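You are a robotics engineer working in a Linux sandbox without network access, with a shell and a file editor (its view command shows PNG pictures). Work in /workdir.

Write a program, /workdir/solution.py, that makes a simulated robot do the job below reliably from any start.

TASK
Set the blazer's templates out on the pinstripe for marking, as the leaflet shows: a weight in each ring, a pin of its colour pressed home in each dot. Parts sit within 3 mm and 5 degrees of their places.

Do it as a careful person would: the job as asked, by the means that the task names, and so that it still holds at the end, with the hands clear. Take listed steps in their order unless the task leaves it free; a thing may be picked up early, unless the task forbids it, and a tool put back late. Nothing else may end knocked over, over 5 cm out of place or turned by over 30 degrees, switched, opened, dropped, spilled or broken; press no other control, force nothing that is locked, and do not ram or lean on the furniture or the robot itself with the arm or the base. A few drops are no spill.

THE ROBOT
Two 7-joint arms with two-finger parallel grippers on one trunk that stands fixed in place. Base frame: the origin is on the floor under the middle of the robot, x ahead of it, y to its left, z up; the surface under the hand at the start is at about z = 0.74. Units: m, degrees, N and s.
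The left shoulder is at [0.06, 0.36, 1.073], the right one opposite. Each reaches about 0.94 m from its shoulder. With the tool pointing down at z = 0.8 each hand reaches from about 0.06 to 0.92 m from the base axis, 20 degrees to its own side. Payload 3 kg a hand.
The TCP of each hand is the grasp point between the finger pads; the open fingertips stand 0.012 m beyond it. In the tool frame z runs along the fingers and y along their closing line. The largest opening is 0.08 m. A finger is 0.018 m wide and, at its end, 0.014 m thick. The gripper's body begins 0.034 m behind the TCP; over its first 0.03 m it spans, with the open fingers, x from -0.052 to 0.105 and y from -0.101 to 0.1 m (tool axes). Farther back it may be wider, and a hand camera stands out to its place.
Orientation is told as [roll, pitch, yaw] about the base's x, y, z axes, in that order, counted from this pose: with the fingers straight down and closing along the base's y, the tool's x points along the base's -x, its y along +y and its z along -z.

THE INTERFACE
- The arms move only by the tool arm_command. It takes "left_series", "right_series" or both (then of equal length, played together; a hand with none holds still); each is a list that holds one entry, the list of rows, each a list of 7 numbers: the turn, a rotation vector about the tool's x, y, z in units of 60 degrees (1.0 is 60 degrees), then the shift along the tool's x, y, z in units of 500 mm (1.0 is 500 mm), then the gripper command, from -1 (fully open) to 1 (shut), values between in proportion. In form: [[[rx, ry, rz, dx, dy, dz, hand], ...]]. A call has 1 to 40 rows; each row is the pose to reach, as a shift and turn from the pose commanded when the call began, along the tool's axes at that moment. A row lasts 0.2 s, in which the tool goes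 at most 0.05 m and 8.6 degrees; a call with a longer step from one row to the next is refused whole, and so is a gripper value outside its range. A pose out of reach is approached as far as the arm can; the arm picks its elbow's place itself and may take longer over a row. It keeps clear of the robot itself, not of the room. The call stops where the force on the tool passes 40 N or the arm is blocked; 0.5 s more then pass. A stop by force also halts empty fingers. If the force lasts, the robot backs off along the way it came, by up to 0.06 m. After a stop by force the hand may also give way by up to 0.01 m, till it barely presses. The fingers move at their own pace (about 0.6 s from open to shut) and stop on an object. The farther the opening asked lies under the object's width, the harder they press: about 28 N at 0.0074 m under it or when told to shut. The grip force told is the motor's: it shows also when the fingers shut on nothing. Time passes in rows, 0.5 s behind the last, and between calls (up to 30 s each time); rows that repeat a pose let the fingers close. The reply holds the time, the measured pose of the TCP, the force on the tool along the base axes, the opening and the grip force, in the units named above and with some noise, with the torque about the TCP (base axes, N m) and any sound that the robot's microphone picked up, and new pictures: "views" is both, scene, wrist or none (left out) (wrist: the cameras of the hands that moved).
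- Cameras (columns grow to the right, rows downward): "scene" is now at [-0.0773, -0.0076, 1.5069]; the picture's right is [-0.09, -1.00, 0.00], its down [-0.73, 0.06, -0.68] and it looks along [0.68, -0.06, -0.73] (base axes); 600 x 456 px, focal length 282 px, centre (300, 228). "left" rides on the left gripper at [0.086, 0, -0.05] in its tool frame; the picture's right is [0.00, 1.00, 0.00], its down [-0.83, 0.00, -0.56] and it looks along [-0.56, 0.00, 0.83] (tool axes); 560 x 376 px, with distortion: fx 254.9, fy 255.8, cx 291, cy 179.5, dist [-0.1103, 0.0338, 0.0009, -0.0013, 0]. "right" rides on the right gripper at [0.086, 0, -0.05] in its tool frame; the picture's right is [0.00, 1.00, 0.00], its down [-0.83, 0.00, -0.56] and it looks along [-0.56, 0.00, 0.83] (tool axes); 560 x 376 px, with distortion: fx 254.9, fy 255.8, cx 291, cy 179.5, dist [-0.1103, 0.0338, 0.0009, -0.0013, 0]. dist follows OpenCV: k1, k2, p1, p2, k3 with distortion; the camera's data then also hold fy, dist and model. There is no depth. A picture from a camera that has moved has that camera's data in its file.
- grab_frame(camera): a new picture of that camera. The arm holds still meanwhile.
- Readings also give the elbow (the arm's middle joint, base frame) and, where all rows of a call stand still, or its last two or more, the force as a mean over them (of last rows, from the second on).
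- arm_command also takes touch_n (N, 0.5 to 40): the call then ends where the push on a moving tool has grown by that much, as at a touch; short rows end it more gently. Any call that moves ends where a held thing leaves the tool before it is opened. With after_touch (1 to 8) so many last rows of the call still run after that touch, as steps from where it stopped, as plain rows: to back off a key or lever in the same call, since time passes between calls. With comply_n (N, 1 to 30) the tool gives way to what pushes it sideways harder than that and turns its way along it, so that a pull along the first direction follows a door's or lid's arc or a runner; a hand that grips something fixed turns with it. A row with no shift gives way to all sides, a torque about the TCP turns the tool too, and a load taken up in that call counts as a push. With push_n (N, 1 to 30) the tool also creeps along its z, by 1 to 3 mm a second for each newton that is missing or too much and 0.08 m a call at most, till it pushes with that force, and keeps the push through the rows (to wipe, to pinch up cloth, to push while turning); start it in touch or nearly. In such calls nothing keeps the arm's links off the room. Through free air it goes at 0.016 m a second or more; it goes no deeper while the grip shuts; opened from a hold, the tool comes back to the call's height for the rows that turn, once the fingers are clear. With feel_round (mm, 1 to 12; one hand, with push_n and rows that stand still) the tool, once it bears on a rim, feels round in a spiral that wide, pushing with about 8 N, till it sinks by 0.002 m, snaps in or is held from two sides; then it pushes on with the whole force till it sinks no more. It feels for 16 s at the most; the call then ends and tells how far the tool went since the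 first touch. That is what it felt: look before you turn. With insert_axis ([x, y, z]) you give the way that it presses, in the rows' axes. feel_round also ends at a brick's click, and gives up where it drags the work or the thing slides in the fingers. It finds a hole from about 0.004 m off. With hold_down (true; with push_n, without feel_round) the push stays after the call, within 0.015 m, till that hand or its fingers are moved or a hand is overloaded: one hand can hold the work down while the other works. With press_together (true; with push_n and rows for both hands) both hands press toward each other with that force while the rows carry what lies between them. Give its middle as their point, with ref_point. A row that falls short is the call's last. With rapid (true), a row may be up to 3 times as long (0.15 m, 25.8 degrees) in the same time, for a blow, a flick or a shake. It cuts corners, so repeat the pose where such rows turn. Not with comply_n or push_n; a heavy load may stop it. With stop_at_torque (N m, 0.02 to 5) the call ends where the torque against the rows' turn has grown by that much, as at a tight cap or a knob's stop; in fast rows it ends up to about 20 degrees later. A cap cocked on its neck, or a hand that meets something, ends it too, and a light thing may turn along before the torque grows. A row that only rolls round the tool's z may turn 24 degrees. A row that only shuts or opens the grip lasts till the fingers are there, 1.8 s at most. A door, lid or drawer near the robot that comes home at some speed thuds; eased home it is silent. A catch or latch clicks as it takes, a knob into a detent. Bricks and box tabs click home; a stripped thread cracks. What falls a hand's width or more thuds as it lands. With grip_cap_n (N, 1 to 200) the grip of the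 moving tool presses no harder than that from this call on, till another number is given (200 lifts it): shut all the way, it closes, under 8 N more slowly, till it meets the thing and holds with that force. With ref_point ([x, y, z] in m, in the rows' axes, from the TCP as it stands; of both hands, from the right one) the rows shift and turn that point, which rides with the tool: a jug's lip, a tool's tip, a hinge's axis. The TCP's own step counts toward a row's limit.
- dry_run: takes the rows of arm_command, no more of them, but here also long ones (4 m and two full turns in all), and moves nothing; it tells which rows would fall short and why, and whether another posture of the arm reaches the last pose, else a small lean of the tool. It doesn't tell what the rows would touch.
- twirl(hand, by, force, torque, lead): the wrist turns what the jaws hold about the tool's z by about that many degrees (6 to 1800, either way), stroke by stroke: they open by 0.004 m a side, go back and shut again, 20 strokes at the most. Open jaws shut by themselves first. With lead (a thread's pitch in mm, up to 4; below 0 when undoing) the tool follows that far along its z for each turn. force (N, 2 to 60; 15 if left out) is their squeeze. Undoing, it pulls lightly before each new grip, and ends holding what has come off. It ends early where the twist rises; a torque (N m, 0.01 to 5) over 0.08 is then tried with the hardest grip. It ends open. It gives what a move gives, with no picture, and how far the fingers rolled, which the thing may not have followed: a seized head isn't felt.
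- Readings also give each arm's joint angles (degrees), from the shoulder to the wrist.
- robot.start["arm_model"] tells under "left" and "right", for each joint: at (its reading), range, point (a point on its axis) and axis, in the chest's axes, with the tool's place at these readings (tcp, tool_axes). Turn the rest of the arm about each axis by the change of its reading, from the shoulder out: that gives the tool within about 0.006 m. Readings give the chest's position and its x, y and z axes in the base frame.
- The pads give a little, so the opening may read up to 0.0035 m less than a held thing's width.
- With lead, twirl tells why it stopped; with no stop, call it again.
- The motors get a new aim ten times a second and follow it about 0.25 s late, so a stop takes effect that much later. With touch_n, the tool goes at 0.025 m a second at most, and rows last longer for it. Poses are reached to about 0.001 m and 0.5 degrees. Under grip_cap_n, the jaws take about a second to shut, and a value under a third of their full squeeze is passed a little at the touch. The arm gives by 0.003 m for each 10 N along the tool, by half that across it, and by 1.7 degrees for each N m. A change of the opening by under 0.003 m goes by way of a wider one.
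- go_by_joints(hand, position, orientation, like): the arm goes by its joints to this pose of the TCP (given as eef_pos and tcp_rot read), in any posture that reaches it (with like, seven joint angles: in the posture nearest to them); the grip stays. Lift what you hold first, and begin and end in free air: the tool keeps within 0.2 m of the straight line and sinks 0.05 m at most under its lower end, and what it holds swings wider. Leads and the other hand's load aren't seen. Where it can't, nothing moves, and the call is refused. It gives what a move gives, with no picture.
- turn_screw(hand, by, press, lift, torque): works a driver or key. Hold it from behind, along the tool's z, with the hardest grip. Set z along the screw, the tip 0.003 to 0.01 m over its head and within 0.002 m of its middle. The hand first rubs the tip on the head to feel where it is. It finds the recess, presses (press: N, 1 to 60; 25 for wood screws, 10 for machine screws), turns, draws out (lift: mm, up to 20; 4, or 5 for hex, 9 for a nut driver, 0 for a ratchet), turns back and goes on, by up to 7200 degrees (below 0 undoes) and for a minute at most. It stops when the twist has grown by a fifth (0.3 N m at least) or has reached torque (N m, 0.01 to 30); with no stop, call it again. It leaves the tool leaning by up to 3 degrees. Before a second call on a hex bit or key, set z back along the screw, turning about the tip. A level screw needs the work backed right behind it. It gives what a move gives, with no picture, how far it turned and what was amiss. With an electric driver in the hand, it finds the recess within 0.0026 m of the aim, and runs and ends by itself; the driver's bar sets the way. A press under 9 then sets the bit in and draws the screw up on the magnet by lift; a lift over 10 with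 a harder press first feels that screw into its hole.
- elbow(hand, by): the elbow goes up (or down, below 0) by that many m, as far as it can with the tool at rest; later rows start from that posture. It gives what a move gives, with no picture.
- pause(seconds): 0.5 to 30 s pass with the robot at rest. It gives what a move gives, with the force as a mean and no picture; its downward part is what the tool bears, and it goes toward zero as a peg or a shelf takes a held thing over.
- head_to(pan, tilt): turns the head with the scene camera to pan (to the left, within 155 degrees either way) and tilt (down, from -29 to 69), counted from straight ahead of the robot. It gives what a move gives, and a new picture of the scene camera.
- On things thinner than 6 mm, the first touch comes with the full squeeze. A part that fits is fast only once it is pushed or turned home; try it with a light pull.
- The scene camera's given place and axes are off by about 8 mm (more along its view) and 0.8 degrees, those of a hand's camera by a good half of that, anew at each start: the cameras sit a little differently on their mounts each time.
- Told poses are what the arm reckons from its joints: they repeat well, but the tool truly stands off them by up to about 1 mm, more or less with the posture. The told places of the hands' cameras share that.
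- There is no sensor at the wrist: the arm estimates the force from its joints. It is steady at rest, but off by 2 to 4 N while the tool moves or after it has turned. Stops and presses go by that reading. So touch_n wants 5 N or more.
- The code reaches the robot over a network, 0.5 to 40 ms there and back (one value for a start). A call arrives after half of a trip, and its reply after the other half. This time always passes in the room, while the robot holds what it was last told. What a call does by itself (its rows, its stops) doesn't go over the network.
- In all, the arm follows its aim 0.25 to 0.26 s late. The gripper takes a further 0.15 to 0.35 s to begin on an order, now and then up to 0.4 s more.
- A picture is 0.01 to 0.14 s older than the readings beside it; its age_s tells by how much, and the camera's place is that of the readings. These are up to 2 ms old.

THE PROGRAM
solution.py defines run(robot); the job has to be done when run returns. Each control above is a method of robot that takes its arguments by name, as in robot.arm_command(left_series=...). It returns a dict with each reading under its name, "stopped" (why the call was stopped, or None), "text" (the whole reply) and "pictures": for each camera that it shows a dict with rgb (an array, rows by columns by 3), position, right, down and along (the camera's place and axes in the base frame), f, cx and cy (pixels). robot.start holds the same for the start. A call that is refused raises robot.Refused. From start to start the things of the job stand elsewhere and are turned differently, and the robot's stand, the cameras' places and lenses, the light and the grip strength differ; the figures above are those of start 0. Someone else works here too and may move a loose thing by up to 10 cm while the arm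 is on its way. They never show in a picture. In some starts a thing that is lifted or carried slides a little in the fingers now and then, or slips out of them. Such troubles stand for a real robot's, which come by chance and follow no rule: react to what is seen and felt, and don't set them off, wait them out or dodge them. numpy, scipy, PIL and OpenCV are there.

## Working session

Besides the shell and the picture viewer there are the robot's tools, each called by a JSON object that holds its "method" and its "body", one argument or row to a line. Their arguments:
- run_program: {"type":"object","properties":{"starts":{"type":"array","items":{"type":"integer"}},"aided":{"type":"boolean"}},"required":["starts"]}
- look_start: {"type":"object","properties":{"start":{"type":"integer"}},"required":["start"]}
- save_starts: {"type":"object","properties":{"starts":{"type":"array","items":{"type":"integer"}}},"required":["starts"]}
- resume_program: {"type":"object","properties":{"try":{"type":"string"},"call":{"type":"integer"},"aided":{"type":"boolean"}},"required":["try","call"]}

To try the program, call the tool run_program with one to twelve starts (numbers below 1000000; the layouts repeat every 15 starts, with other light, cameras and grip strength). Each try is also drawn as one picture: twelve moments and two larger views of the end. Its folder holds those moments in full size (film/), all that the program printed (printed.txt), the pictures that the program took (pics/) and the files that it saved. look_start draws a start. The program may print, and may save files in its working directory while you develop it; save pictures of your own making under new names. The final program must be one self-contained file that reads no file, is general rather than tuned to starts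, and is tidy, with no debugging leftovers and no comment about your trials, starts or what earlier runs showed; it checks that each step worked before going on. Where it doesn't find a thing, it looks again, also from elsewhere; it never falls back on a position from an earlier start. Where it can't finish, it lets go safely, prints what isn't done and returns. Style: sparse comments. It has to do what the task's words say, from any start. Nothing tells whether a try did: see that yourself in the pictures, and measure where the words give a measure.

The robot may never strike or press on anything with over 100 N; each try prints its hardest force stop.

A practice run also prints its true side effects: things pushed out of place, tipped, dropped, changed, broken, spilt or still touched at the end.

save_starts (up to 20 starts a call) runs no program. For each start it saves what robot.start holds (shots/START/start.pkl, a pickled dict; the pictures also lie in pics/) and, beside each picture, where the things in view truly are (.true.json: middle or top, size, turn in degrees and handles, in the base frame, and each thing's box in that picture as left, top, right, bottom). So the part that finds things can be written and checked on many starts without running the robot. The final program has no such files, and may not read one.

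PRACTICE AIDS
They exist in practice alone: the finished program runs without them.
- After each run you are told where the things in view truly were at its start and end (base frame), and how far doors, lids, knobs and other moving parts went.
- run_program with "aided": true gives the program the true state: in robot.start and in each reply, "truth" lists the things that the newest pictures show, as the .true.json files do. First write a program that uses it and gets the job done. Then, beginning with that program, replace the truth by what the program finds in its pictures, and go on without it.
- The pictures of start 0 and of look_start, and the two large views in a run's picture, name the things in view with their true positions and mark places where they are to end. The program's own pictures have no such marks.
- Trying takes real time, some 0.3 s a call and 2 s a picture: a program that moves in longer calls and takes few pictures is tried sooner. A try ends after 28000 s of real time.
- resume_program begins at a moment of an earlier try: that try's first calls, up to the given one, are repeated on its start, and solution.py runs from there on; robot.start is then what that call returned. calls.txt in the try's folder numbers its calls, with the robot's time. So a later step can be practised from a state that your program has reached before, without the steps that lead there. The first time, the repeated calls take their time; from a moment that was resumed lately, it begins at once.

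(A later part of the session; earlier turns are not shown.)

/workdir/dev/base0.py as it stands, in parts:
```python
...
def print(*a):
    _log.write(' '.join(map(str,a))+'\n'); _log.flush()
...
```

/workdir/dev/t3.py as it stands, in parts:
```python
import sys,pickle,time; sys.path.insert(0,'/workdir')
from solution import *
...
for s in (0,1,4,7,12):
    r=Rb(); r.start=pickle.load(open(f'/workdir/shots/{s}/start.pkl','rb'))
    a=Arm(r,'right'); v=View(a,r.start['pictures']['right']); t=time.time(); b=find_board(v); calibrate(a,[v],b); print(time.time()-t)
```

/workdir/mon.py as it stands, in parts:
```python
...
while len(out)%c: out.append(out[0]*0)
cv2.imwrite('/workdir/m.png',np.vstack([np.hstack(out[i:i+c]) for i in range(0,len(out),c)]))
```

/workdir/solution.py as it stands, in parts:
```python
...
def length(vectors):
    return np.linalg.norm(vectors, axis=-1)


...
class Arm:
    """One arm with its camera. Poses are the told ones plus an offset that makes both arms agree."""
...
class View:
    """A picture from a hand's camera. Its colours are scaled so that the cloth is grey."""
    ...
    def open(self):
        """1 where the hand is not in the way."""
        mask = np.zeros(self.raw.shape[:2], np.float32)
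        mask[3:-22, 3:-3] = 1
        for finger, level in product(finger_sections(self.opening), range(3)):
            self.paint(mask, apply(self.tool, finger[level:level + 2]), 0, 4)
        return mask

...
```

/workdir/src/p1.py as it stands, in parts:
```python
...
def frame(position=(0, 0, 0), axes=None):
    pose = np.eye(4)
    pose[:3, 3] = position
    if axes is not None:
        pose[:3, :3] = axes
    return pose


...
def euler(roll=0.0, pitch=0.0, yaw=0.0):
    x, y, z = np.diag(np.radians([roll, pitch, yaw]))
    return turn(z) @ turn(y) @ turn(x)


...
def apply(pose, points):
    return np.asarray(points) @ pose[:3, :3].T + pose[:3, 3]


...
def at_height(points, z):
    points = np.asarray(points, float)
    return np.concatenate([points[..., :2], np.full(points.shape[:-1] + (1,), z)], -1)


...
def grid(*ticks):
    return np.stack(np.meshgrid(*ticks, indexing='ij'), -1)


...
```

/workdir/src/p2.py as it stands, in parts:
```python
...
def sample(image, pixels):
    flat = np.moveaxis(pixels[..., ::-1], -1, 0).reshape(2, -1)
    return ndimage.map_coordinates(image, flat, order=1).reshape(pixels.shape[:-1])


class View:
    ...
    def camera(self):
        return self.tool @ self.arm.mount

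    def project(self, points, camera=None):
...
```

{"method": "run_program", "body": {
  "starts": [16,18,19,20,21,22,23,24,25,26,28,29],
  "aided": true
}}

```text
start 16: the program ran to its end; ended at 89 s after 48 calls; force stops 0; side effects: none; picture: runs/008_start16/film.png
truly, at the start (base frame, m): collar template middle [0.615, 0.301, 0.75], turned 0.0 degrees; cloth weight middle [0.759, 0.285, 0.755], turned 94.0 degrees; flap template middle [0.551, 0.439, 0.75], turned -161.0 degrees; cloth weight middle [0.787, 0.214, 0.755], turned 111.0 degrees; cuff template middle [0.504, -0.446, 0.75], turned 176.0 degrees; cloth weight middle [0.849, 0.326, 0.755], turned -84.0 degrees; lapel template middle [0.508, -0.278, 0.75], turned 154.0 degrees; cloth weight middle [0.771, 0.023, 0.755], turned -150.0 degrees; red marking pin middle [0.656, -0.253, 0.746], turned 46.0 degrees; blue marking pin middle [0.75, 0.139, 0.746], turned -20.0 degrees; blue marking pin middle [0.805, -0.125, 0.746], turned 29.0 degrees; red marking pin middle [0.794, 0.112, 0.746], turned -18.0 degrees; red marking pin middle [0.772, -0.305, 0.746], turned -179.0 degrees; small button back middle [0.55, 0.54, 0.747], turned 164.0 degrees; leaflet middle [0.929, -0.004, 0.873], turned -90.0 degrees
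truly, at the end (base frame, m): collar template middle [0.615, 0.301, 0.75], turned 0.0 degrees; cloth weight middle [0.759, 0.285, 0.755], turned 94.0 degrees; flap template middle [0.551, 0.439, 0.75], turned -161.0 degrees; cloth weight middle [0.787, 0.214, 0.755], turned 111.0 degrees; cuff template middle [0.504, -0.446, 0.75], turned 176.0 degrees; cloth weight middle [0.849, 0.326, 0.755], turned -84.0 degrees; lapel template middle [0.508, -0.278, 0.75], turned 154.0 degrees; cloth weight middle [0.771, 0.023, 0.755], turned -150.0 degrees; red marking pin middle [0.656, -0.253, 0.746], turned 46.0 degrees; blue marking pin middle [0.75, 0.139, 0.746], turned -20.0 degrees; red marking pin middle [0.794, 0.112, 0.746], turned -18.0 degrees; red marking pin middle [0.772, -0.305, 0.746], turned -179.0 degrees; small button back middle [0.55, 0.54, 0.747], turned 164.0 degrees; large button back middle [0.625, 0.535, 0.747], turned 90.0 degrees; large satin button shell middle [0.53, 0.625, 0.745], turned 90.0 degrees; small button back middle [0.525, 0.695, 0.747], turned -159.0 degrees

start 18: the program ran to its end; ended at 91 s after 48 calls; force stops 0; side effects: none; picture: runs/008_start18/film.png
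truly, at the start (base frame, m): collar template middle [0.636, 0.254, 0.75], turned -2.0 degrees; cloth weight middle [0.793, 0.231, 0.755], turned 111.0 degrees; flap template middle [0.665, 0.369, 0.75], turned 169.0 degrees; cloth weight middle [0.784, 0.115, 0.755], turned 31.0 degrees; cuff template middle [0.546, -0.453, 0.75], turned -175.0 degrees; cloth weight middle [0.82, 0.321, 0.755], turned 129.0 degrees; lapel template middle [0.618, -0.323, 0.75], turned 179.0 degrees; cloth weight middle [0.777, 0.001, 0.755], turned 16.0 degrees; red marking pin middle [0.734, 0.143, 0.746], turned -9.0 degrees; blue marking pin middle [0.765, 0.057, 0.746], turned -62.0 degrees; blue marking pin middle [0.825, -0.368, 0.746], turned -60.0 degrees; red marking pin middle [0.545, -0.055, 0.764], turned 153.0 degrees; red marking pin middle [0.647, -0.106, 0.764], turned -108.0 degrees; small button back middle [0.55, 0.49, 0.747], turned 164.0 degrees; large button back middle [0.625, 0.485, 0.747], turned 90.0 degrees; large satin button shell middle [0.53, 0.575, 0.745], turned 90.0 degrees
truly, at the end (base frame, m): collar template middle [0.636, 0.254, 0.75], turned -2.0 degrees; cloth weight middle [0.793, 0.231, 0.755], turned 111.0 degrees; flap template middle [0.665, 0.369, 0.75], turned 169.0 degrees; cloth weight middle [0.784, 0.115, 0.755], turned 31.0 degrees; cuff template middle [0.546, -0.453, 0.75], turned -175.0 degrees; cloth weight middle [0.82, 0.321, 0.755], turned 129.0 degrees; lapel template middle [0.618, -0.323, 0.75], turned 179.0 degrees; cloth weight middle [0.777, 0.001, 0.755], turned 16.0 degrees; red marking pin middle [0.734, 0.143, 0.746], turned -9.0 degrees; blue marking pin middle [0.765, 0.057, 0.746], turned -62.0 degrees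; blue marking pin middle [0.825, -0.368, 0.746], turned -60.0 degrees; red marking pin middle [0.545, -0.055, 0.764], turned 153.0 degrees; red marking pin middle [0.647, -0.106, 0.764], turned -108.0 degrees; small button back middle [0.55, 0.49, 0.747], turned 164.0 degrees; large button back middle [0.625, 0.485, 0.747], turned 90.0 degrees; large satin button shell middle [0.53, 0.575, 0.745], turned 90.0 degrees

start 19: the program ran to its end; ended at 91 s after 48 calls; force stops 0; side effects: none; picture: runs/008_start19/film.png
truly, at the start (base frame, m): collar template middle [0.719, 0.177, 0.75], turned -5.0 degrees; cloth weight middle [0.878, 0.15, 0.755], turned 143.0 degrees; flap template middle [0.644, 0.305, 0.75], turned -172.0 degrees; cloth weight middle [0.825, 0.285, 0.755], turned 40.0 degrees; cuff template middle [0.56, -0.578, 0.75], turned -143.0 degrees; cloth weight middle [0.77, 0.032, 0.755], turned 78.0 degrees; lapel template middle [0.618, -0.423, 0.75], turned 179.0 degrees; cloth weight middle [0.758, -0.123, 0.755], turned 32.0 degrees; red marking pin middle [0.723, 0.022, 0.762], turned 56.0 degrees; blue marking pin middle [0.773, -0.047, 0.746], turned -5.0 degrees; blue marking pin middle [0.864, -0.448, 0.746], turned 176.0 degrees; red marking pin middle [0.728, -0.325, 0.746], turned 174.0 degrees; red marking pin middle [0.889, -0.395, 0.746], turned 78.0 degrees; large button back middle [0.625, 0.385, 0.747], turned 90.0 degrees; small button back middle [0.55, 0.39, 0.747], turned 164.0 degrees; leaflet middle [0.92, -0.124, 0.873], turned -89.0 degrees
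truly, at the end (base frame, m): collar template middle [0.719, 0.177, 0.75], turned -5.0 degrees; cloth weight middle [0.878, 0.15, 0.755], turned 143.0 degrees; flap template middle [0.644, 0.305, 0.75], turned -172.0 degrees; cloth weight middle [0.825, 0.285, 0.755], turned 40.0 degrees; cuff template middle [0.56, -0.578, 0.75], turned -143.0 degrees; cloth weight middle [0.77, 0.032, 0.755], turned 78.0 degrees; lapel template middle [0.618, -0.423, 0.75], turned 179.0 degrees; cloth weight middle [0.758, -0.123, 0.755], turned 32.0 degrees; red marking pin middle [0.723, 0.022, 0.762], turned 56.0 degrees; blue marking pin middle [0.864, -0.448, 0.746], turned 176.0 degrees; red marking pin middle [0.889, -0.395, 0.746], turned 78.0 degrees; small button back middle [0.55, 0.39, 0.747], turned 164.0 degrees; large satin button shell middle [0.53, 0.475, 0.745], turned 90.0 degrees; large button back middle [0.625, 0.385, 0.747], turned 90.0 degrees; small button back middle [0.525, 0.545, 0.747], turned -159.0 degrees; small satin button shell middle [0.527, 0.615, 0.745], turned 90.0 degrees

start 20: the program ran to its end; ended at 89 s after 48 calls; force stops 0; side effects: none; picture: runs/008_start20/film.png
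truly, at the start (base frame, m): collar template middle [0.576, 0.234, 0.75], turned -4.0 degrees; cloth weight middle [0.73, 0.247, 0.755], turned 135.0 degrees; flap template middle [0.589, 0.39, 0.75], turned -21.0 degrees; cloth weight middle [0.78, 0.078, 0.755], turned -54.0 degrees; cuff template middle [0.555, -0.491, 0.75], turned 37.0 degrees; cloth weight middle [0.743, 0.332, 0.755], turned 5.0 degrees; lapel template middle [0.574, -0.341, 0.75], turned -180.0 degrees; cloth weight middle [0.854, 0.273, 0.755], turned 49.0 degrees; red marking pin middle [0.731, -0.323, 0.746], turned 60.0 degrees; blue marking pin middle [0.735, -0.392, 0.746], turned -96.0 degrees; blue marking pin middle [0.777, -0.463, 0.746], turned 162.0 degrees; red marking pin middle [0.795, -0.034, 0.746], turned 25.0 degrees; red marking pin middle [0.738, -0.202, 0.746], turned 58.0 degrees
truly, at the end (base frame, m): collar template middle [0.576, 0.234, 0.75], turned -4.0 degrees; cloth weight middle [0.73, 0.247, 0.755], turned 135.0 degrees; flap template middle [0.589, 0.39, 0.75], turned -21.0 degrees; cloth weight middle [0.78, 0.078, 0.755], turned -54.0 degrees; cuff template middle [0.555, -0.491, 0.75], turned 37.0 degrees; cloth weight middle [0.743, 0.332, 0.755], turned 5.0 degrees; lapel template middle [0.574, -0.341, 0.75], turned -180.0 degrees; cloth weight middle [0.854, 0.273, 0.755], turned 49.0 degrees; red marking pin middle [0.731, -0.323, 0.746], turned 60.0 degrees; blue marking pin middle [0.735, -0.392, 0.746], turned -96.0 degrees; blue marking pin middle [0.777, -0.463, 0.746], turned 162.0 degrees; red marking pin middle [0.795, -0.034, 0.746], turned 25.0 degrees; red marking pin middle [0.738, -0.202, 0.746], turned 58.0 degrees; small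 button back middle [0.55, 0.49, 0.747], turned 164.0 degrees; large button back middle [0.625, 0.485, 0.747], turned 90.0 degrees; large satin button shell middle [0.53, 0.575, 0.745], turned 90.0 degrees

start 21: the program ran to its end; ended at 90 s after 48 calls; force stops 0; side effects: none; picture: runs/008_start21/film.png
truly, at the start (base frame, m): collar template middle [0.614, 0.25, 0.75], turned 2.0 degrees; cloth weight middle [0.769, 0.202, 0.755], turned -136.0 degrees; flap template middle [0.474, 0.381, 0.75], turned -168.0 degrees; cloth weight middle [0.732, 0.345, 0.755], turned -167.0 degrees; cuff template middle [0.577, -0.425, 0.75], turned -2.0 degrees; cloth weight middle [0.891, 0.248, 0.755], turned -35.0 degrees; lapel template middle [0.616, -0.313, 0.75], turned -176.0 degrees; cloth weight middle [0.78, -0.006, 0.755], turned -61.0 degrees; red marking pin middle [0.702, -0.063, 0.765], turned -117.0 degrees; blue marking pin middle [0.713, -0.435, 0.746], turned 58.0 degrees; blue marking pin middle [0.581, -0.537, 0.746], turned 44.0 degrees; red marking pin middle [0.747, 0.003, 0.746], turned 10.0 degrees; red marking pin middle [0.764, -0.396, 0.746], turned 10.0 degrees; small button back middle [0.55, 0.49, 0.747], turned 164.0 degrees
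truly, at the end (base frame, m): collar template middle [0.614, 0.25, 0.75], turned 2.0 degrees; cloth weight middle [0.769, 0.202, 0.755], turned -136.0 degrees; flap template middle [0.474, 0.381, 0.75], turned -168.0 degrees; cloth weight middle [0.732, 0.345, 0.755], turned -167.0 degrees; cuff template middle [0.577, -0.425, 0.75], turned -2.0 degrees; cloth weight middle [0.891, 0.248, 0.755], turned -35.0 degrees; lapel template middle [0.616, -0.313, 0.75], turned -176.0 degrees; cloth weight middle [0.78, -0.006, 0.755], turned -61.0 degrees; red marking pin middle [0.702, -0.063, 0.765], turned -117.0 degrees; blue marking pin middle [0.713, -0.435, 0.746], turned 58.0 degrees; blue marking pin middle [0.581, -0.537, 0.746], turned 44.0 degrees; red marking pin middle [0.747, 0.003, 0.746], turned 10.0 degrees; red marking pin middle [0.764, -0.396, 0.746], turned 10.0 degrees; small button back middle [0.55, 0.49, 0.747], turned 164.0 degrees; large button back middle [0.625, 0.485, 0.747], turned 90.0 degrees; large satin button shell middle [0.53, 0.575, 0.745], turned 90.0 degrees

start 22: the program ran to its end; ended at 89 s after 48 calls; force stops 0; side effects: none; picture: runs/008_start22/film.png
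truly, at the start (base frame, m): collar template middle [0.611, 0.148, 0.75], turned 6.0 degrees; cloth weight middle [0.817, 0.133, 0.755], turned -150.0 degrees; flap template middle [0.71, 0.252, 0.75], turned -3.0 degrees; cloth weight middle [0.872, 0.224, 0.755], turned 49.0 degrees; cuff template middle [0.449, -0.542, 0.75], turned -84.0 degrees; cloth weight middle [0.772, 0.063, 0.755], turned 81.0 degrees; lapel template middle [0.623, -0.434, 0.75], turned -170.0 degrees; cloth weight middle [0.776, -0.131, 0.755], turned -108.0 degrees; red marking pin middle [0.722, -0.169, 0.762], turned 133.0 degrees; blue marking pin middle [0.497, -0.265, 0.761], turned 102.0 degrees; blue marking pin middle [0.591, -0.535, 0.746], turned 103.0 degrees; red marking pin middle [0.781, -0.448, 0.746], turned -63.0 degrees; red marking pin middle [0.826, -0.462, 0.746], turned 167.0 degrees; small button back middle [0.55, 0.39, 0.747], turned 164.0 degrees; large button back middle [0.625, 0.385, 0.747], turned 90.0 degrees
truly, at the end (base frame, m): collar template middle [0.611, 0.148, 0.75], turned 6.0 degrees; cloth weight middle [0.817, 0.133, 0.755], turned -150.0 degrees; flap template middle [0.71, 0.252, 0.75], turned -3.0 degrees; cloth weight middle [0.872, 0.224, 0.755], turned 49.0 degrees; cuff template middle [0.449, -0.542, 0.75], turned -84.0 degrees; cloth weight middle [0.772, 0.063, 0.755], turned 81.0 degrees; lapel template middle [0.623, -0.434, 0.75], turned -170.0 degrees; cloth weight middle [0.776, -0.131, 0.755], turned -108.0 degrees; blue marking pin middle [0.497, -0.265, 0.761], turned 102.0 degrees; blue marking pin middle [0.591, -0.535, 0.746], turned 103.0 degrees; red marking pin middle [0.781, -0.448, 0.746], turned -63.0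 degrees; red marking pin middle [0.826, -0.462, 0.746], turned 167.0 degrees; small button back middle [0.55, 0.39, 0.747], turned 164.0 degrees; large satin button shell middle [0.53, 0.475, 0.745], turned 90.0 degrees; large button back middle [0.625, 0.385, 0.747], turned 90.0 degrees; small button back middle [0.525, 0.545, 0.747], turned -159.0 degrees

start 23: the program ran to its end; ended at 89 s after 48 calls; force stops 0; side effects: none; picture: runs/008_start23/film.png
truly, at the start (base frame, m): collar template middle [0.546, 0.23, 0.752], turned -163.0 degrees; cloth weight middle [0.788, 0.255, 0.755], turned -119.0 degrees; flap template middle [0.663, 0.374, 0.75], turned 0.0 degrees; cloth weight middle [0.768, 0.161, 0.755], turned 67.0 degrees; cuff template middle [0.59, -0.473, 0.75], turned 143.0 degrees; cloth weight middle [0.782, 0.081, 0.755], turned -95.0 degrees; lapel template middle [0.619, -0.32, 0.75], turned 174.0 degrees; cloth weight middle [0.777, -0.018, 0.755], turned -154.0 degrees; red marking pin middle [0.731, -0.172, 0.746], turned 8.0 degrees; blue marking pin middle [0.693, -0.102, 0.765], turned 153.0 degrees; blue marking pin middle [0.756, -0.353, 0.746], turned 163.0 degrees; red marking pin middle [0.606, -0.102, 0.765], turned 27.0 degrees; red marking pin middle [0.875, -0.325, 0.746], turned -102.0 degrees
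truly, at the end (base frame, m): collar template middle [0.546, 0.23, 0.752], turned -163.0 degrees; cloth weight middle [0.788, 0.255, 0.755], turned -119.0 degrees; flap template middle [0.663, 0.374, 0.75], turned 0.0 degrees; cloth weight middle [0.768, 0.161, 0.755], turned 67.0 degrees; cuff template middle [0.59, -0.473, 0.75], turned 143.0 degrees; cloth weight middle [0.782, 0.081, 0.755], turned -95.0 degrees; lapel template middle [0.619, -0.32, 0.75], turned 174.0 degrees; cloth weight middle [0.777, -0.018, 0.755], turned -154.0 degrees; red marking pin middle [0.731, -0.172, 0.746], turned 8.0 degrees; blue marking pin middle [0.693, -0.102, 0.765], turned 153.0 degrees; blue marking pin middle [0.756, -0.353, 0.746], turned 163.0 degrees; red marking pin middle [0.606, -0.102, 0.765], turned 27.0 degrees; red marking pin middle [0.875, -0.325, 0.746], turned -102.0 degrees; small button back middle [0.55, 0.49, 0.747], turned 164.0 degrees; large button back middle [0.625, 0.485, 0.747], turned 90.0 degrees; large satin button shell middle [0.53, 0.575, 0.745], turned 90.0 degrees

start 24: the program ran to its end; ended at 89 s after 48 calls; force stops 0; side effects: none; picture: runs/008_start24/film.png
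truly, at the start (base frame, m): collar template middle [0.609, 0.249, 0.75], turned -2.0 degrees; cloth weight middle [0.782, 0.358, 0.755], turned -114.0 degrees; flap template middle [0.5, 0.387, 0.75], turned -169.0 degrees; cloth weight middle [0.776, 0.176, 0.755], turned 158.0 degrees; cuff template middle [0.488, -0.487, 0.75], turned -109.0 degrees; cloth weight middle [0.781, 0.096, 0.755], turned -162.0 degrees; lapel template middle [0.621, -0.336, 0.75], turned 177.0 degrees; cloth weight middle [0.902, -0.246, 0.755], turned -162.0 degrees; red marking pin middle [0.807, -0.328, 0.746], turned 98.0 degrees; blue marking pin middle [0.727, -0.463, 0.746], turned 14.0 degrees; blue marking pin middle [0.738, -0.231, 0.746], turned -145.0 degrees; red marking pin middle [0.78, 0.026, 0.746], turned -176.0 degrees; red marking pin middle [0.598, -0.409, 0.746], turned -102.0 degrees
truly, at the end (base frame, m): collar template middle [0.609, 0.249, 0.75], turned -2.0 degrees; cloth weight middle [0.782, 0.358, 0.755], turned -114.0 degrees; flap template middle [0.5, 0.387, 0.75], turned -169.0 degrees; cloth weight middle [0.776, 0.176, 0.755], turned 158.0 degrees; cuff template middle [0.488, -0.487, 0.75], turned -109.0 degrees; cloth weight middle [0.781, 0.096, 0.755], turned -162.0 degrees; lapel template middle [0.621, -0.336, 0.75], turned 177.0 degrees; cloth weight middle [0.902, -0.246, 0.755], turned -162.0 degrees; red marking pin middle [0.807, -0.328, 0.746], turned 98.0 degrees; blue marking pin middle [0.727, -0.463, 0.746], turned 14.0 degrees; blue marking pin middle [0.738, -0.231, 0.746], turned -145.0 degrees; red marking pin middle [0.78, 0.026, 0.746], turned -176.0 degrees; red marking pin middle [0.598, -0.409, 0.746], turned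 -102.0 degrees; small button back middle [0.55, 0.49, 0.747], turned 164.0 degrees; large button back middle [0.625, 0.485, 0.747], turned 90.0 degrees; large satin button shell middle [0.53, 0.575, 0.745], turned 90.0 degrees

start 25: the program ran to its end; ended at 87 s after 48 calls; force stops 0; side effects: none; picture: runs/008_start25/film.png
truly, at the start (base frame, m): collar template middle [0.548, 0.3, 0.75], turned -176.0 degrees; cloth weight middle [0.851, 0.294, 0.755], turned -155.0 degrees; flap template middle [0.584, 0.422, 0.75], turned 176.0 degrees; cloth weight middle [0.748, 0.349, 0.755], turned 99.0 degrees; cuff template middle [0.526, -0.423, 0.75], turned 114.0 degrees; cloth weight middle [0.765, 0.122, 0.755], turned 82.0 degrees; lapel template middle [0.606, -0.272, 0.75], turned 178.0 degrees; cloth weight middle [0.77, 0.003, 0.755], turned -54.0 degrees; red marking pin middle [0.742, -0.055, 0.746], turned 149.0 degrees; blue marking pin middle [0.504, -0.213, 0.747], turned -168.0 degrees; blue marking pin middle [0.644, -0.347, 0.746], turned -64.0 degrees; red marking pin middle [0.77, 0.187, 0.746], turned -34.0 degrees; red marking pin middle [0.744, 0.062, 0.746], turned -19.0 degrees; small button back middle [0.55, 0.54, 0.747], turned 164.0 degrees; large button back middle [0.625, 0.535, 0.747], turned 90.0 degrees; large satin button shell middle [0.53, 0.625, 0.745], turned 90.0 degrees
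truly, at the end (base frame, m): collar template middle [0.548, 0.3, 0.75], turned -176.0 degrees; cloth weight middle [0.851, 0.294, 0.755], turned -155.0 degrees; flap template middle [0.584, 0.422, 0.75], turned 176.0 degrees; cloth weight middle [0.748, 0.349, 0.755], turned 99.0 degrees; cuff template middle [0.526, -0.423, 0.75], turned 114.0 degrees; cloth weight middle [0.765, 0.122, 0.755], turned 82.0 degrees; lapel template middle [0.606, -0.272, 0.75], turned 178.0 degrees; cloth weight middle [0.77, 0.003, 0.755], turned -54.0 degrees; red marking pin middle [0.742, -0.055, 0.746], turned 149.0 degrees; blue marking pin middle [0.504, -0.213, 0.747], turned -168.0 degrees; blue marking pin middle [0.644, -0.347, 0.746], turned -64.0 degrees; red marking pin middle [0.77, 0.187, 0.746], turned -34.0 degrees; red marking pin middle [0.744, 0.062, 0.746], turned -19.0 degrees; small button back middle [0.55, 0.54, 0.747], turned 164.0 degrees; large button back middle [0.625, 0.535, 0.747], turned 90.0 degrees; large satin button shell middle [0.53, 0.625, 0.745], turned 90.0 degrees

start 26: the program ran to its end; ended at 90 s after 48 calls; force stops 0; side effects: none; picture: runs/008_start26/film.png
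truly, at the start (base frame, m): collar template middle [0.615, 0.294, 0.75], turned 1.0 degrees; cloth weight middle [0.878, 0.313, 0.755], turned -15.0 degrees; flap template middle [0.576, 0.395, 0.75], turned -180.0 degrees; cloth weight middle [0.78, 0.303, 0.755], turned -171.0 degrees; cuff template middle [0.573, -0.423, 0.75], turned 36.0 degrees; cloth weight middle [0.788, 0.195, 0.755], turned 91.0 degrees; lapel template middle [0.561, -0.277, 0.75], turned 176.0 degrees; cloth weight middle [0.77, 0.052, 0.755], turned 82.0 degrees; red marking pin middle [0.73, -0.117, 0.746], turned 27.0 degrees; blue marking pin middle [0.706, -0.25, 0.746], turned -144.0 degrees; blue marking pin middle [0.671, -0.06, 0.765], turned -117.0 degrees; red marking pin middle [0.708, -0.316, 0.746], turned -158.0 degrees; red marking pin middle [0.516, -0.227, 0.746], turned -96.0 degrees; large button back middle [0.625, 0.535, 0.747], turned 90.0 degrees; small button back middle [0.55, 0.54, 0.747], turned 164.0 degrees; leaflet middle [0.924, 0.015, 0.873], turned -90.0 degrees
truly, at the end (base frame, m): collar template middle [0.615, 0.294, 0.75], turned 1.0 degrees; cloth weight middle [0.878, 0.313, 0.755], turned -15.0 degrees; flap template middle [0.576, 0.395, 0.75], turned -180.0 degrees; cloth weight middle [0.78, 0.303, 0.755], turned -171.0 degrees; cuff template middle [0.573, -0.423, 0.75], turned 36.0 degrees; cloth weight middle [0.788, 0.195, 0.755], turned 91.0 degrees; lapel template middle [0.561, -0.277, 0.75], turned 176.0 degrees; cloth weight middle [0.77, 0.052, 0.755], turned 82.0 degrees; red marking pin middle [0.73, -0.117, 0.746], turned 27.0 degrees; blue marking pin middle [0.706, -0.25, 0.746], turned -144.0 degrees; blue marking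 pin middle [0.671, -0.06, 0.765], turned -117.0 degrees; red marking pin middle [0.708, -0.316, 0.746], turned -158.0 degrees; red marking pin middle [0.516, -0.227, 0.746], turned -96.0 degrees; small button back middle [0.55, 0.54, 0.747], turned 164.0 degrees; large button back middle [0.625, 0.535, 0.747], turned 90.0 degrees; large satin button shell middle [0.53, 0.625, 0.745], turned 90.0 degrees

start 28: the program ran to its end; ended at 90 s after 48 calls; force stops 0; side effects: none; picture: runs/008_start28/film.png
truly, at the start (base frame, m): collar template middle [0.537, 0.237, 0.75], turned -174.0 degrees; cloth weight middle [0.785, 0.173, 0.755], turned -123.0 degrees; flap template middle [0.675, 0.357, 0.75], turned 5.0 degrees; cloth weight middle [0.763, 0.251, 0.755], turned -51.0 degrees; cuff template middle [0.775, -0.541, 0.75], turned 180.0 degrees; cloth weight middle [0.783, 0.087, 0.755], turned 10.0 degrees; lapel template middle [0.609, -0.381, 0.75], turned -180.0 degrees; cloth weight middle [0.782, -0.069, 0.755], turned -49.0 degrees; red marking pin middle [0.767, -0.001, 0.746], turned 143.0 degrees; blue marking pin middle [0.633, -0.483, 0.746], turned -110.0 degrees; blue marking pin middle [0.716, -0.458, 0.746], turned 161.0 degrees; red marking pin middle [0.864, -0.341, 0.746], turned -78.0 degrees; red marking pin middle [0.447, -0.423, 0.746], turned -109.0 degrees
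truly, at the end (base frame, m): collar template middle [0.537, 0.237, 0.75], turned -174.0 degrees; cloth weight middle [0.785, 0.173, 0.755], turned -123.0 degrees; flap template middle [0.675, 0.357, 0.75], turned 5.0 degrees; cloth weight middle [0.763, 0.251, 0.755], turned -51.0 degrees; cuff template middle [0.775, -0.541, 0.75], turned 180.0 degrees; cloth weight middle [0.783, 0.087, 0.755], turned 10.0 degrees; lapel template middle [0.609, -0.381, 0.75], turned -180.0 degrees; cloth weight middle [0.782, -0.069, 0.755], turned -49.0 degrees; red marking pin middle [0.767, -0.001, 0.746], turned 143.0 degrees; blue marking pin middle [0.633, -0.483, 0.746], turned -110.0 degrees; blue marking pin middle [0.716, -0.458, 0.746], turned 161.0 degrees; red marking pin middle [0.864, -0.341, 0.746], turned -78.0 degrees; red marking pin middle [0.447, -0.423, 0.746], turned -109.0 degrees; small button back middle [0.55, 0.44, 0.747], turned 164.0 degrees; large satin button shell middle [0.53, 0.525, 0.745], turned 90.0 degrees; large button back middle [0.625, 0.435, 0.747], turned 90.0 degrees

start 29: the program ran to its end; ended at 90 s after 48 calls; force stops 0; side effects: none; picture: runs/008_start29/film.png
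truly, at the start (base frame, m): collar template middle [0.615, 0.3, 0.75], turned 2.0 degrees; cloth weight middle [0.414, 0.388, 0.755], turned -88.0 degrees; flap template middle [0.705, 0.445, 0.75], turned -163.0 degrees; cloth weight middle [0.765, 0.222, 0.755], turned 93.0 degrees; cuff template middle [0.613, -0.429, 0.75], turned 178.0 degrees; cloth weight middle [0.847, 0.34, 0.755], turned -101.0 degrees; lapel template middle [0.44, -0.231, 0.75], turned -20.0 degrees; cloth weight middle [0.776, 0.076, 0.755], turned 102.0 degrees; red marking pin middle [0.739, -0.119, 0.746], turned -86.0 degrees; blue marking pin middle [0.775, -0.269, 0.746], turned -127.0 degrees; blue marking pin middle [0.472, -0.382, 0.746], turned -59.0 degrees; red marking pin middle [0.729, 0.038, 0.746], turned 160.0 degrees; red marking pin middle [0.744, -0.419, 0.746], turned 156.0 degrees
truly, at the end (base frame, m): collar template middle [0.615, 0.3, 0.75], turned 2.0 degrees; cloth weight middle [0.414, 0.388, 0.755], turned -88.0 degrees; flap template middle [0.705, 0.445, 0.75], turned -163.0 degrees; cloth weight middle [0.765, 0.222, 0.755], turned 93.0 degrees; cuff template middle [0.613, -0.429, 0.75], turned 178.0 degrees; cloth weight middle [0.847, 0.34, 0.755], turned -101.0 degrees; lapel template middle [0.44, -0.231, 0.75], turned -20.0 degrees; cloth weight middle [0.776, 0.076, 0.755], turned 102.0 degrees; blue marking pin middle [0.775, -0.269, 0.746], turned -127.0 degrees; blue marking pin middle [0.472, -0.382, 0.746], turned -59.0 degrees; red marking pin middle [0.729, 0.038, 0.746], turned 160.0 degrees; red marking pin middle [0.744, -0.419, 0.746], turned 156.0 degrees; small button back middle [0.55, 0.54, 0.747], turned 164.0 degrees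; large button back middle [0.625, 0.535, 0.747], turned 90.0 degrees; large satin button shell middle [0.53, 0.625, 0.745], turned 90.0 degrees; small button back middle [0.525, 0.695, 0.747], turned -159.0 degrees
```

```bash
cd /workdir && grep -h "cal \|>>" runs/008_start*/log.txt | cut -c14-130 | awk '{$1=$1};1' | paste - - | cut -c1-220; grep -h board runs/008*/log.txt | awk '{printf "%.4f ", $5}'
cat > dev/load.py <<'E'
import sys,pickle,glob,os; sys.path.insert(0,'/workdir')
import solution as S
from solution import *
class Rb: pass
def load(folder, final=True, only=None):
    r=Rb(); r.start=pickle.load(open(folder+'/start.pkl','rb')); r.Refused=KeyError
    arms={n:Arm(r,n) for n in ('left','right')}; views=[]; things={}
    for f in sorted(glob.glob(folder+'/v*.pkl')):
        d=pickle.load(open(f,'rb')); a=arms[d['name']]; p=dict(d['pic']); p['rgb']=cv2.imdecode(p['rgb'],1)
        v=View(a,p); v.told=d['told']; v.opening=d['opening']; v.n=int(f[-7:-4]); v.truth=d['truth']; v.q=d['q']; views.append(v)
        a.mount,a.offset,a.gain=d['mount'],d['offset'],d['gain']
        for t in d['truth'] or []:
            if not any(u['name']==t['name'] and length(np.subtract(u['centre'],t['centre']))<0.005 for u in things.values()): things[len(things)]=t
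    return r,arms,views,list(things.values())
FOLD={int(f.split('start')[1])%15:f for f in sorted(glob.glob('/workdir/runs/00[78]_start*'))}
def montage(ims,c,out='/workdir/m.png'):
    ims=list(ims)
    while len(ims)%c: ims.append(ims[0]*0)
    cv2.imwrite(out,np.vstack([np.hstack(ims[i:i+c]) for i in range(0,len(ims),c)])[...,::-1])
E
python - <<'E'
import sys; sys.path.insert(0,'/workdir/dev')
from load import *
ims=[]
for k in sorted(FOLD):
    r,arms,V,T=load(FOLD[k]); im=V[7].raw[90:330].copy(); cv2.putText(im,str(k),(5,20),0,0.7,(255,0,255),2); ims.append(im)
montage(ims,3)
E
```

```text
cal right [-2.59 -4.23 -0.49] [-0.03 0.32 -0.15] [609.74 15.39 758.99] share 1.00 res 0.19	cal left [ 5.62 -1.5 -8.83] [-0.51 -0.13 0.85] [609.53 15.2 757.43] share 1.00 res 0.18
cal right [ 1.02 -2.34 -4.6 ] [-0.76 0.03 0.22] [609.61 -34.87 758.04] share 0.98 res 0.22	cal left [ 2. 1.83 -3.87] [-0.23 -0.24 0.09] [609.57 -34.99 757.99] share 1.00 res 0.15
cal right [-3.09 5.26 17. ] [ 0.04 -0.17 0.2 ] [ 609.75 -135.03 758.34] share 0.99 res 0.19	cal left [-0.01 -4.47 -4.61] [-0.29 0.03 -0.2 ] [ 608.86 -135.13 758.32] share 1.00 res 0.22
cal right [-2.62 1.19 -1.94] [-0.13 -0.02 -0.17] [609.47 -34.94 757.65] share 0.99 res 0.15	cal left [0.01 7.62 3.23] [ 0.19 0.19 -0.45] [609.71 -34.69 758.31] share 0.99 res 0.18
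cal right [-0.59 1.62 6.81] [-0.4 -0.21 0.25] [609.68 -34.74 757.46] share 0.95 res 0.18	cal left [-0. 0.16 -2.03] [-0.33 0.04 -0.14] [609.65 -34.62 758.29] share 0.98 res 0.21
cal right [ 0.76 -2.65 -5.27] [ 0.37 -0.07 0.03] [ 609.74 -134.27 757.72] share 0.94 res 0.22	cal left [ 2.39 2.64 -8.04] [-0.51 -0.07 -0.18] [ 609.6 -135.08 757.69] share 1.00 res 0.19
cal right [ 2.5 -1.83 1.58] [ 0.09 -0.48 0.08] [609.81 -34.87 758. ] share 0.98 res 0.16	cal left [-3.68 1.56 5.37] [ 0.52 -0.03 -0.04] [609.53 -34.67 758.19] share 0.99 res 0.21
cal right [ 1.17 -2.32 3.35] [-0.21 0.52 0.31] [610.23 -35.88 758.28] share 0.96 res 0.18	cal left [-0.68 -1.52 -2.52] [ 0.64 0.02 -0.69] [609.35 -35.01 757.87] share 0.99 res 0.20
cal right [ 0.79 -2.73 -9.28] [0.13 0.12 0.08] [609.71 15.37 758.04] share 1.00 res 0.16	cal left [-2.79 3.58 5.1 ] [0.06 0.22 0.25] [609.99 15.27 757.13] share 1.00 res 0.19
cal right [-8.88 -0.97 0.93] [ 0.34 0.41 -0.21] [609.78 14.84 758.26] share 0.99 res 0.17	cal left [-6.04 1.25 -0.17] [ 0.56 -0.28 -0.22] [609.46 14.84 757.22] share 0.99 res 0.16
cal right [-5.31 2.11 -1.74] [ 0.14 -0.29 0.19] [609.26 -85.05 757.6 ] share 0.99 res 0.19	cal left [ 3.81 -3.93 3.04] [-0.09 0.09 -0.39] [610.21 -84.43 758.09] share 1.00 res 0.19
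cal right [-4.27 3.29 6.33] [ 0.31 -0.38 0.14] [609.77 15.3 757.69] share 0.99 res 0.16	cal left [ 1.25 6.36 -3.64] [0. 0.31 0.38] [609.47 13.75 757.45] share 0.98 res 0.20
0.0092 0.0062 0.0035 0.0083 0.0074 0.0070 0.0078 0.0063 0.0059 0.0091 0.0081 0.0064 
```

View /workdir/m.png

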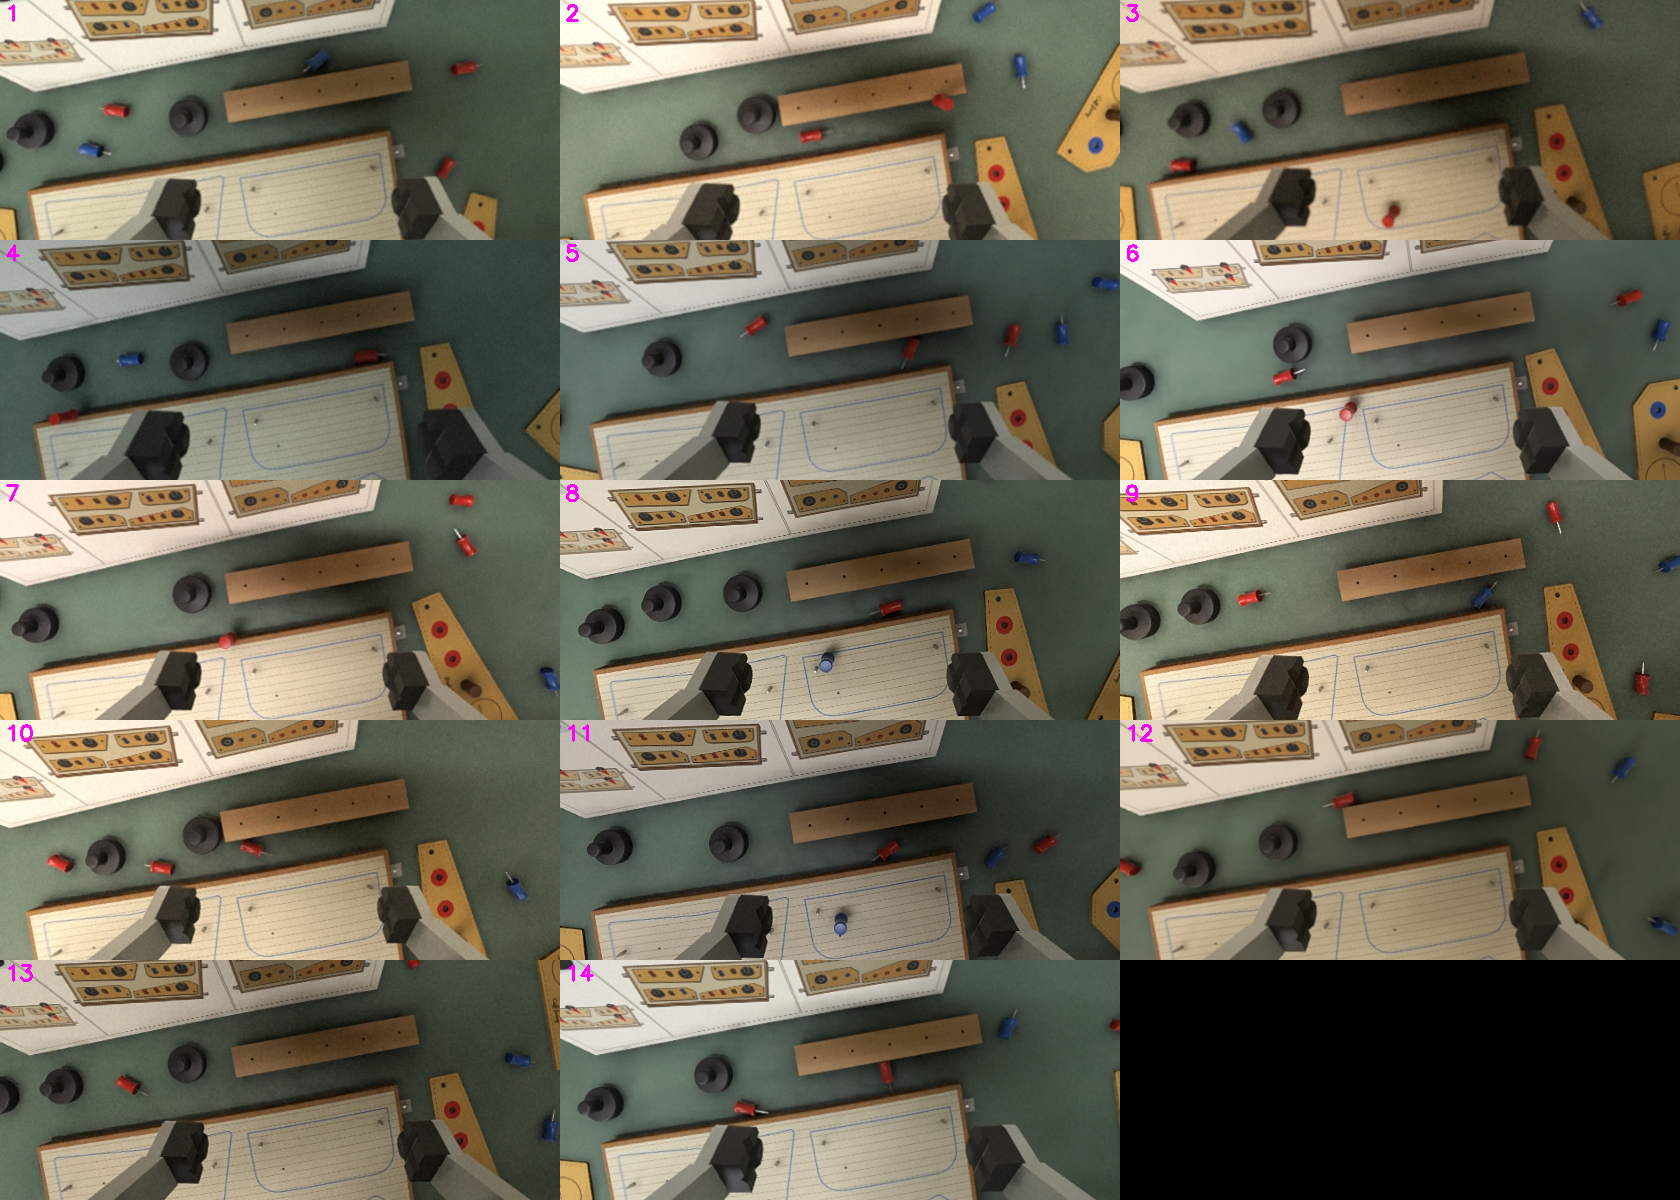

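```bash
cd /workdir && cat >> dev/load.py <<'E'
def prep(k):
    import re
    r,arms,V,T=load(FOLD[k]); B={}
    for l in open(FOLD[k]+'/log.txt'):
        if ' cal ' in l: B[l.split()[4]]=np.array(re.findall(r'\[([^\]]*)\]',l)[2].split(),float)/1e3
    c=(B['left']+B['right'])/2; board=frame(c,euler(yaw=-90))
    for n,a in arms.items():
        a.offset=c-B[n]; v=[v for v in V if v.arm is a][1]
        P=v.project(apply(board,at_height(grid(np.linspace(-.18,.18,30),np.linspace(-.09,.04,12)),0))).reshape(-1,2).astype(int)
        m=np.median(v.raw[P[:,1],P[:,0]],0); a.gain=(m.mean()/m).astype(np.float32)
    return r,arms,V,T,board
E
python - <<'E'
import sys; sys.path.insert(0,'/workdir/dev')
from load import *
C={}
def add(n,v,p):
    u=v.project(np.array(p,float))
    if sample(v.open,u[None])[0]>0.99: C.setdefault(n,[]).append([sample(c,u[None])[0] for c in v.rgb])
for k in FOLD:
    r,arms,V,T,b=prep(k); c=b[:3,3]
    for v in V:
        if v.n in(1,12): continue
        for t in T:
            p=np.array(t['centre']); d=v.camera[:3,3]-p
            if length(d[:2])>0.8*d[2]: continue
            if 'pin' in t['name'] and t['tilt']>80: add(t['name'],v,p-0.007*euler(yaw=t['yaw']+90)[:,0])
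            if 'weight' in t['name']: add('weight',v,p+[0.012,0,-0.003])
            if 'templ' in t['name'] and 'lapel' not in t['name']: add('templ',v,p+euler(yaw=t['yaw'])@[0.03,0.022,-0.007])
        add('table',v,[c[0]-0.2,c[1],.74]);add('table',v,[c[0]-0.25,c[1]+.2,.74]);add('table2',v,[c[0]+0.135,c[1]-.12,.74]) if v.camera[0,3]>c[0]+.1 else 0;add('rack',v,c+[0.17,-0.12,0.003]);add('cloth',v,c+[0.0,-0.1,0])
        add('wall',v,[0.6,c[1]-0.57,0.78]); add('leaf',v,[c[0]+0.235,c[1]+.1,0.755])
for n,a in C.items():
    a=np.array(a); q=lambda x:np.percentile(x,[2,15,50,85,98]).round(2)
    print('%-17s'%n,len(a),'r/g',q(a[:,0]/a[:,1]),'b/g',q(a[:,2]/a[:,1]),'g',q(a[:,1]).round())
ims=[]
for f in sorted(glob.glob('/workdir/runs/005_start8/*.pkl')):
    d=pickle.load(open(f,'rb')); im=cv2.resize(d['rgb'][170:340,220:360],None,fx=3,fy=3,interpolation=cv2.INTER_CUBIC); cv2.putText(im,os.path.basename(f),(5,20),0,0.6,(255,0,255),1); ims.append(im)
montage(ims[:8],4); print(len(ims))
E
```

```text
table             185 r/g [0.8  0.81 0.83 0.85 0.9 ] b/g [0.98 0.99 1.01 1.03 1.06] g [ 84.  96. 120. 146. 171.]
cloth             209 r/g [0.98 1.   1.01 1.03 1.05] b/g [0.91 0.93 0.97 0.99 1.01] g [ 99. 123. 154. 188. 225.]
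rack              111 r/g [1.22 1.25 1.28 1.3  1.34] b/g [0.64 0.7  0.72 0.75 0.8 ] g [ 57.  80. 101. 124. 141.]
leaf              87 r/g [0.93 0.96 0.98 0.99 0.99] b/g [1.05 1.06 1.08 1.1  1.12] g [150. 171. 205. 235. 252.]
weight            100 r/g [0.95 0.97 1.   1.03 1.06] b/g [1.   1.04 1.07 1.1  1.13] g [25. 29. 37. 47. 58.]
red marking pin   80 r/g [0.95 2.09 2.9  3.52 3.91] b/g [0.85 0.9  0.99 1.08 1.1 ] g [ 24.  31.  46.  75. 110.]
blue marking pin  50 r/g [0.56 0.6  0.68 0.81 0.95] b/g [1.09 1.57 1.89 2.04 2.16] g [ 41.  51.  68.  90. 116.]
table2            28 r/g [0.83 0.83 0.86 0.88 0.92] b/g [0.99 0.99 1.   1.03 1.03] g [50. 57. 67. 88. 93.]
templ             63 r/g [1.16 1.17 1.19 1.22 1.24] b/g [0.6  0.62 0.64 0.66 0.67] g [ 94. 111. 135. 168. 183.]
wall              28 r/g [0.98 0.99 1.   1.02 1.07] b/g [0.92 0.93 0.95 0.97 1.  ] g [ 91.  98. 122. 137. 147.]
16
```

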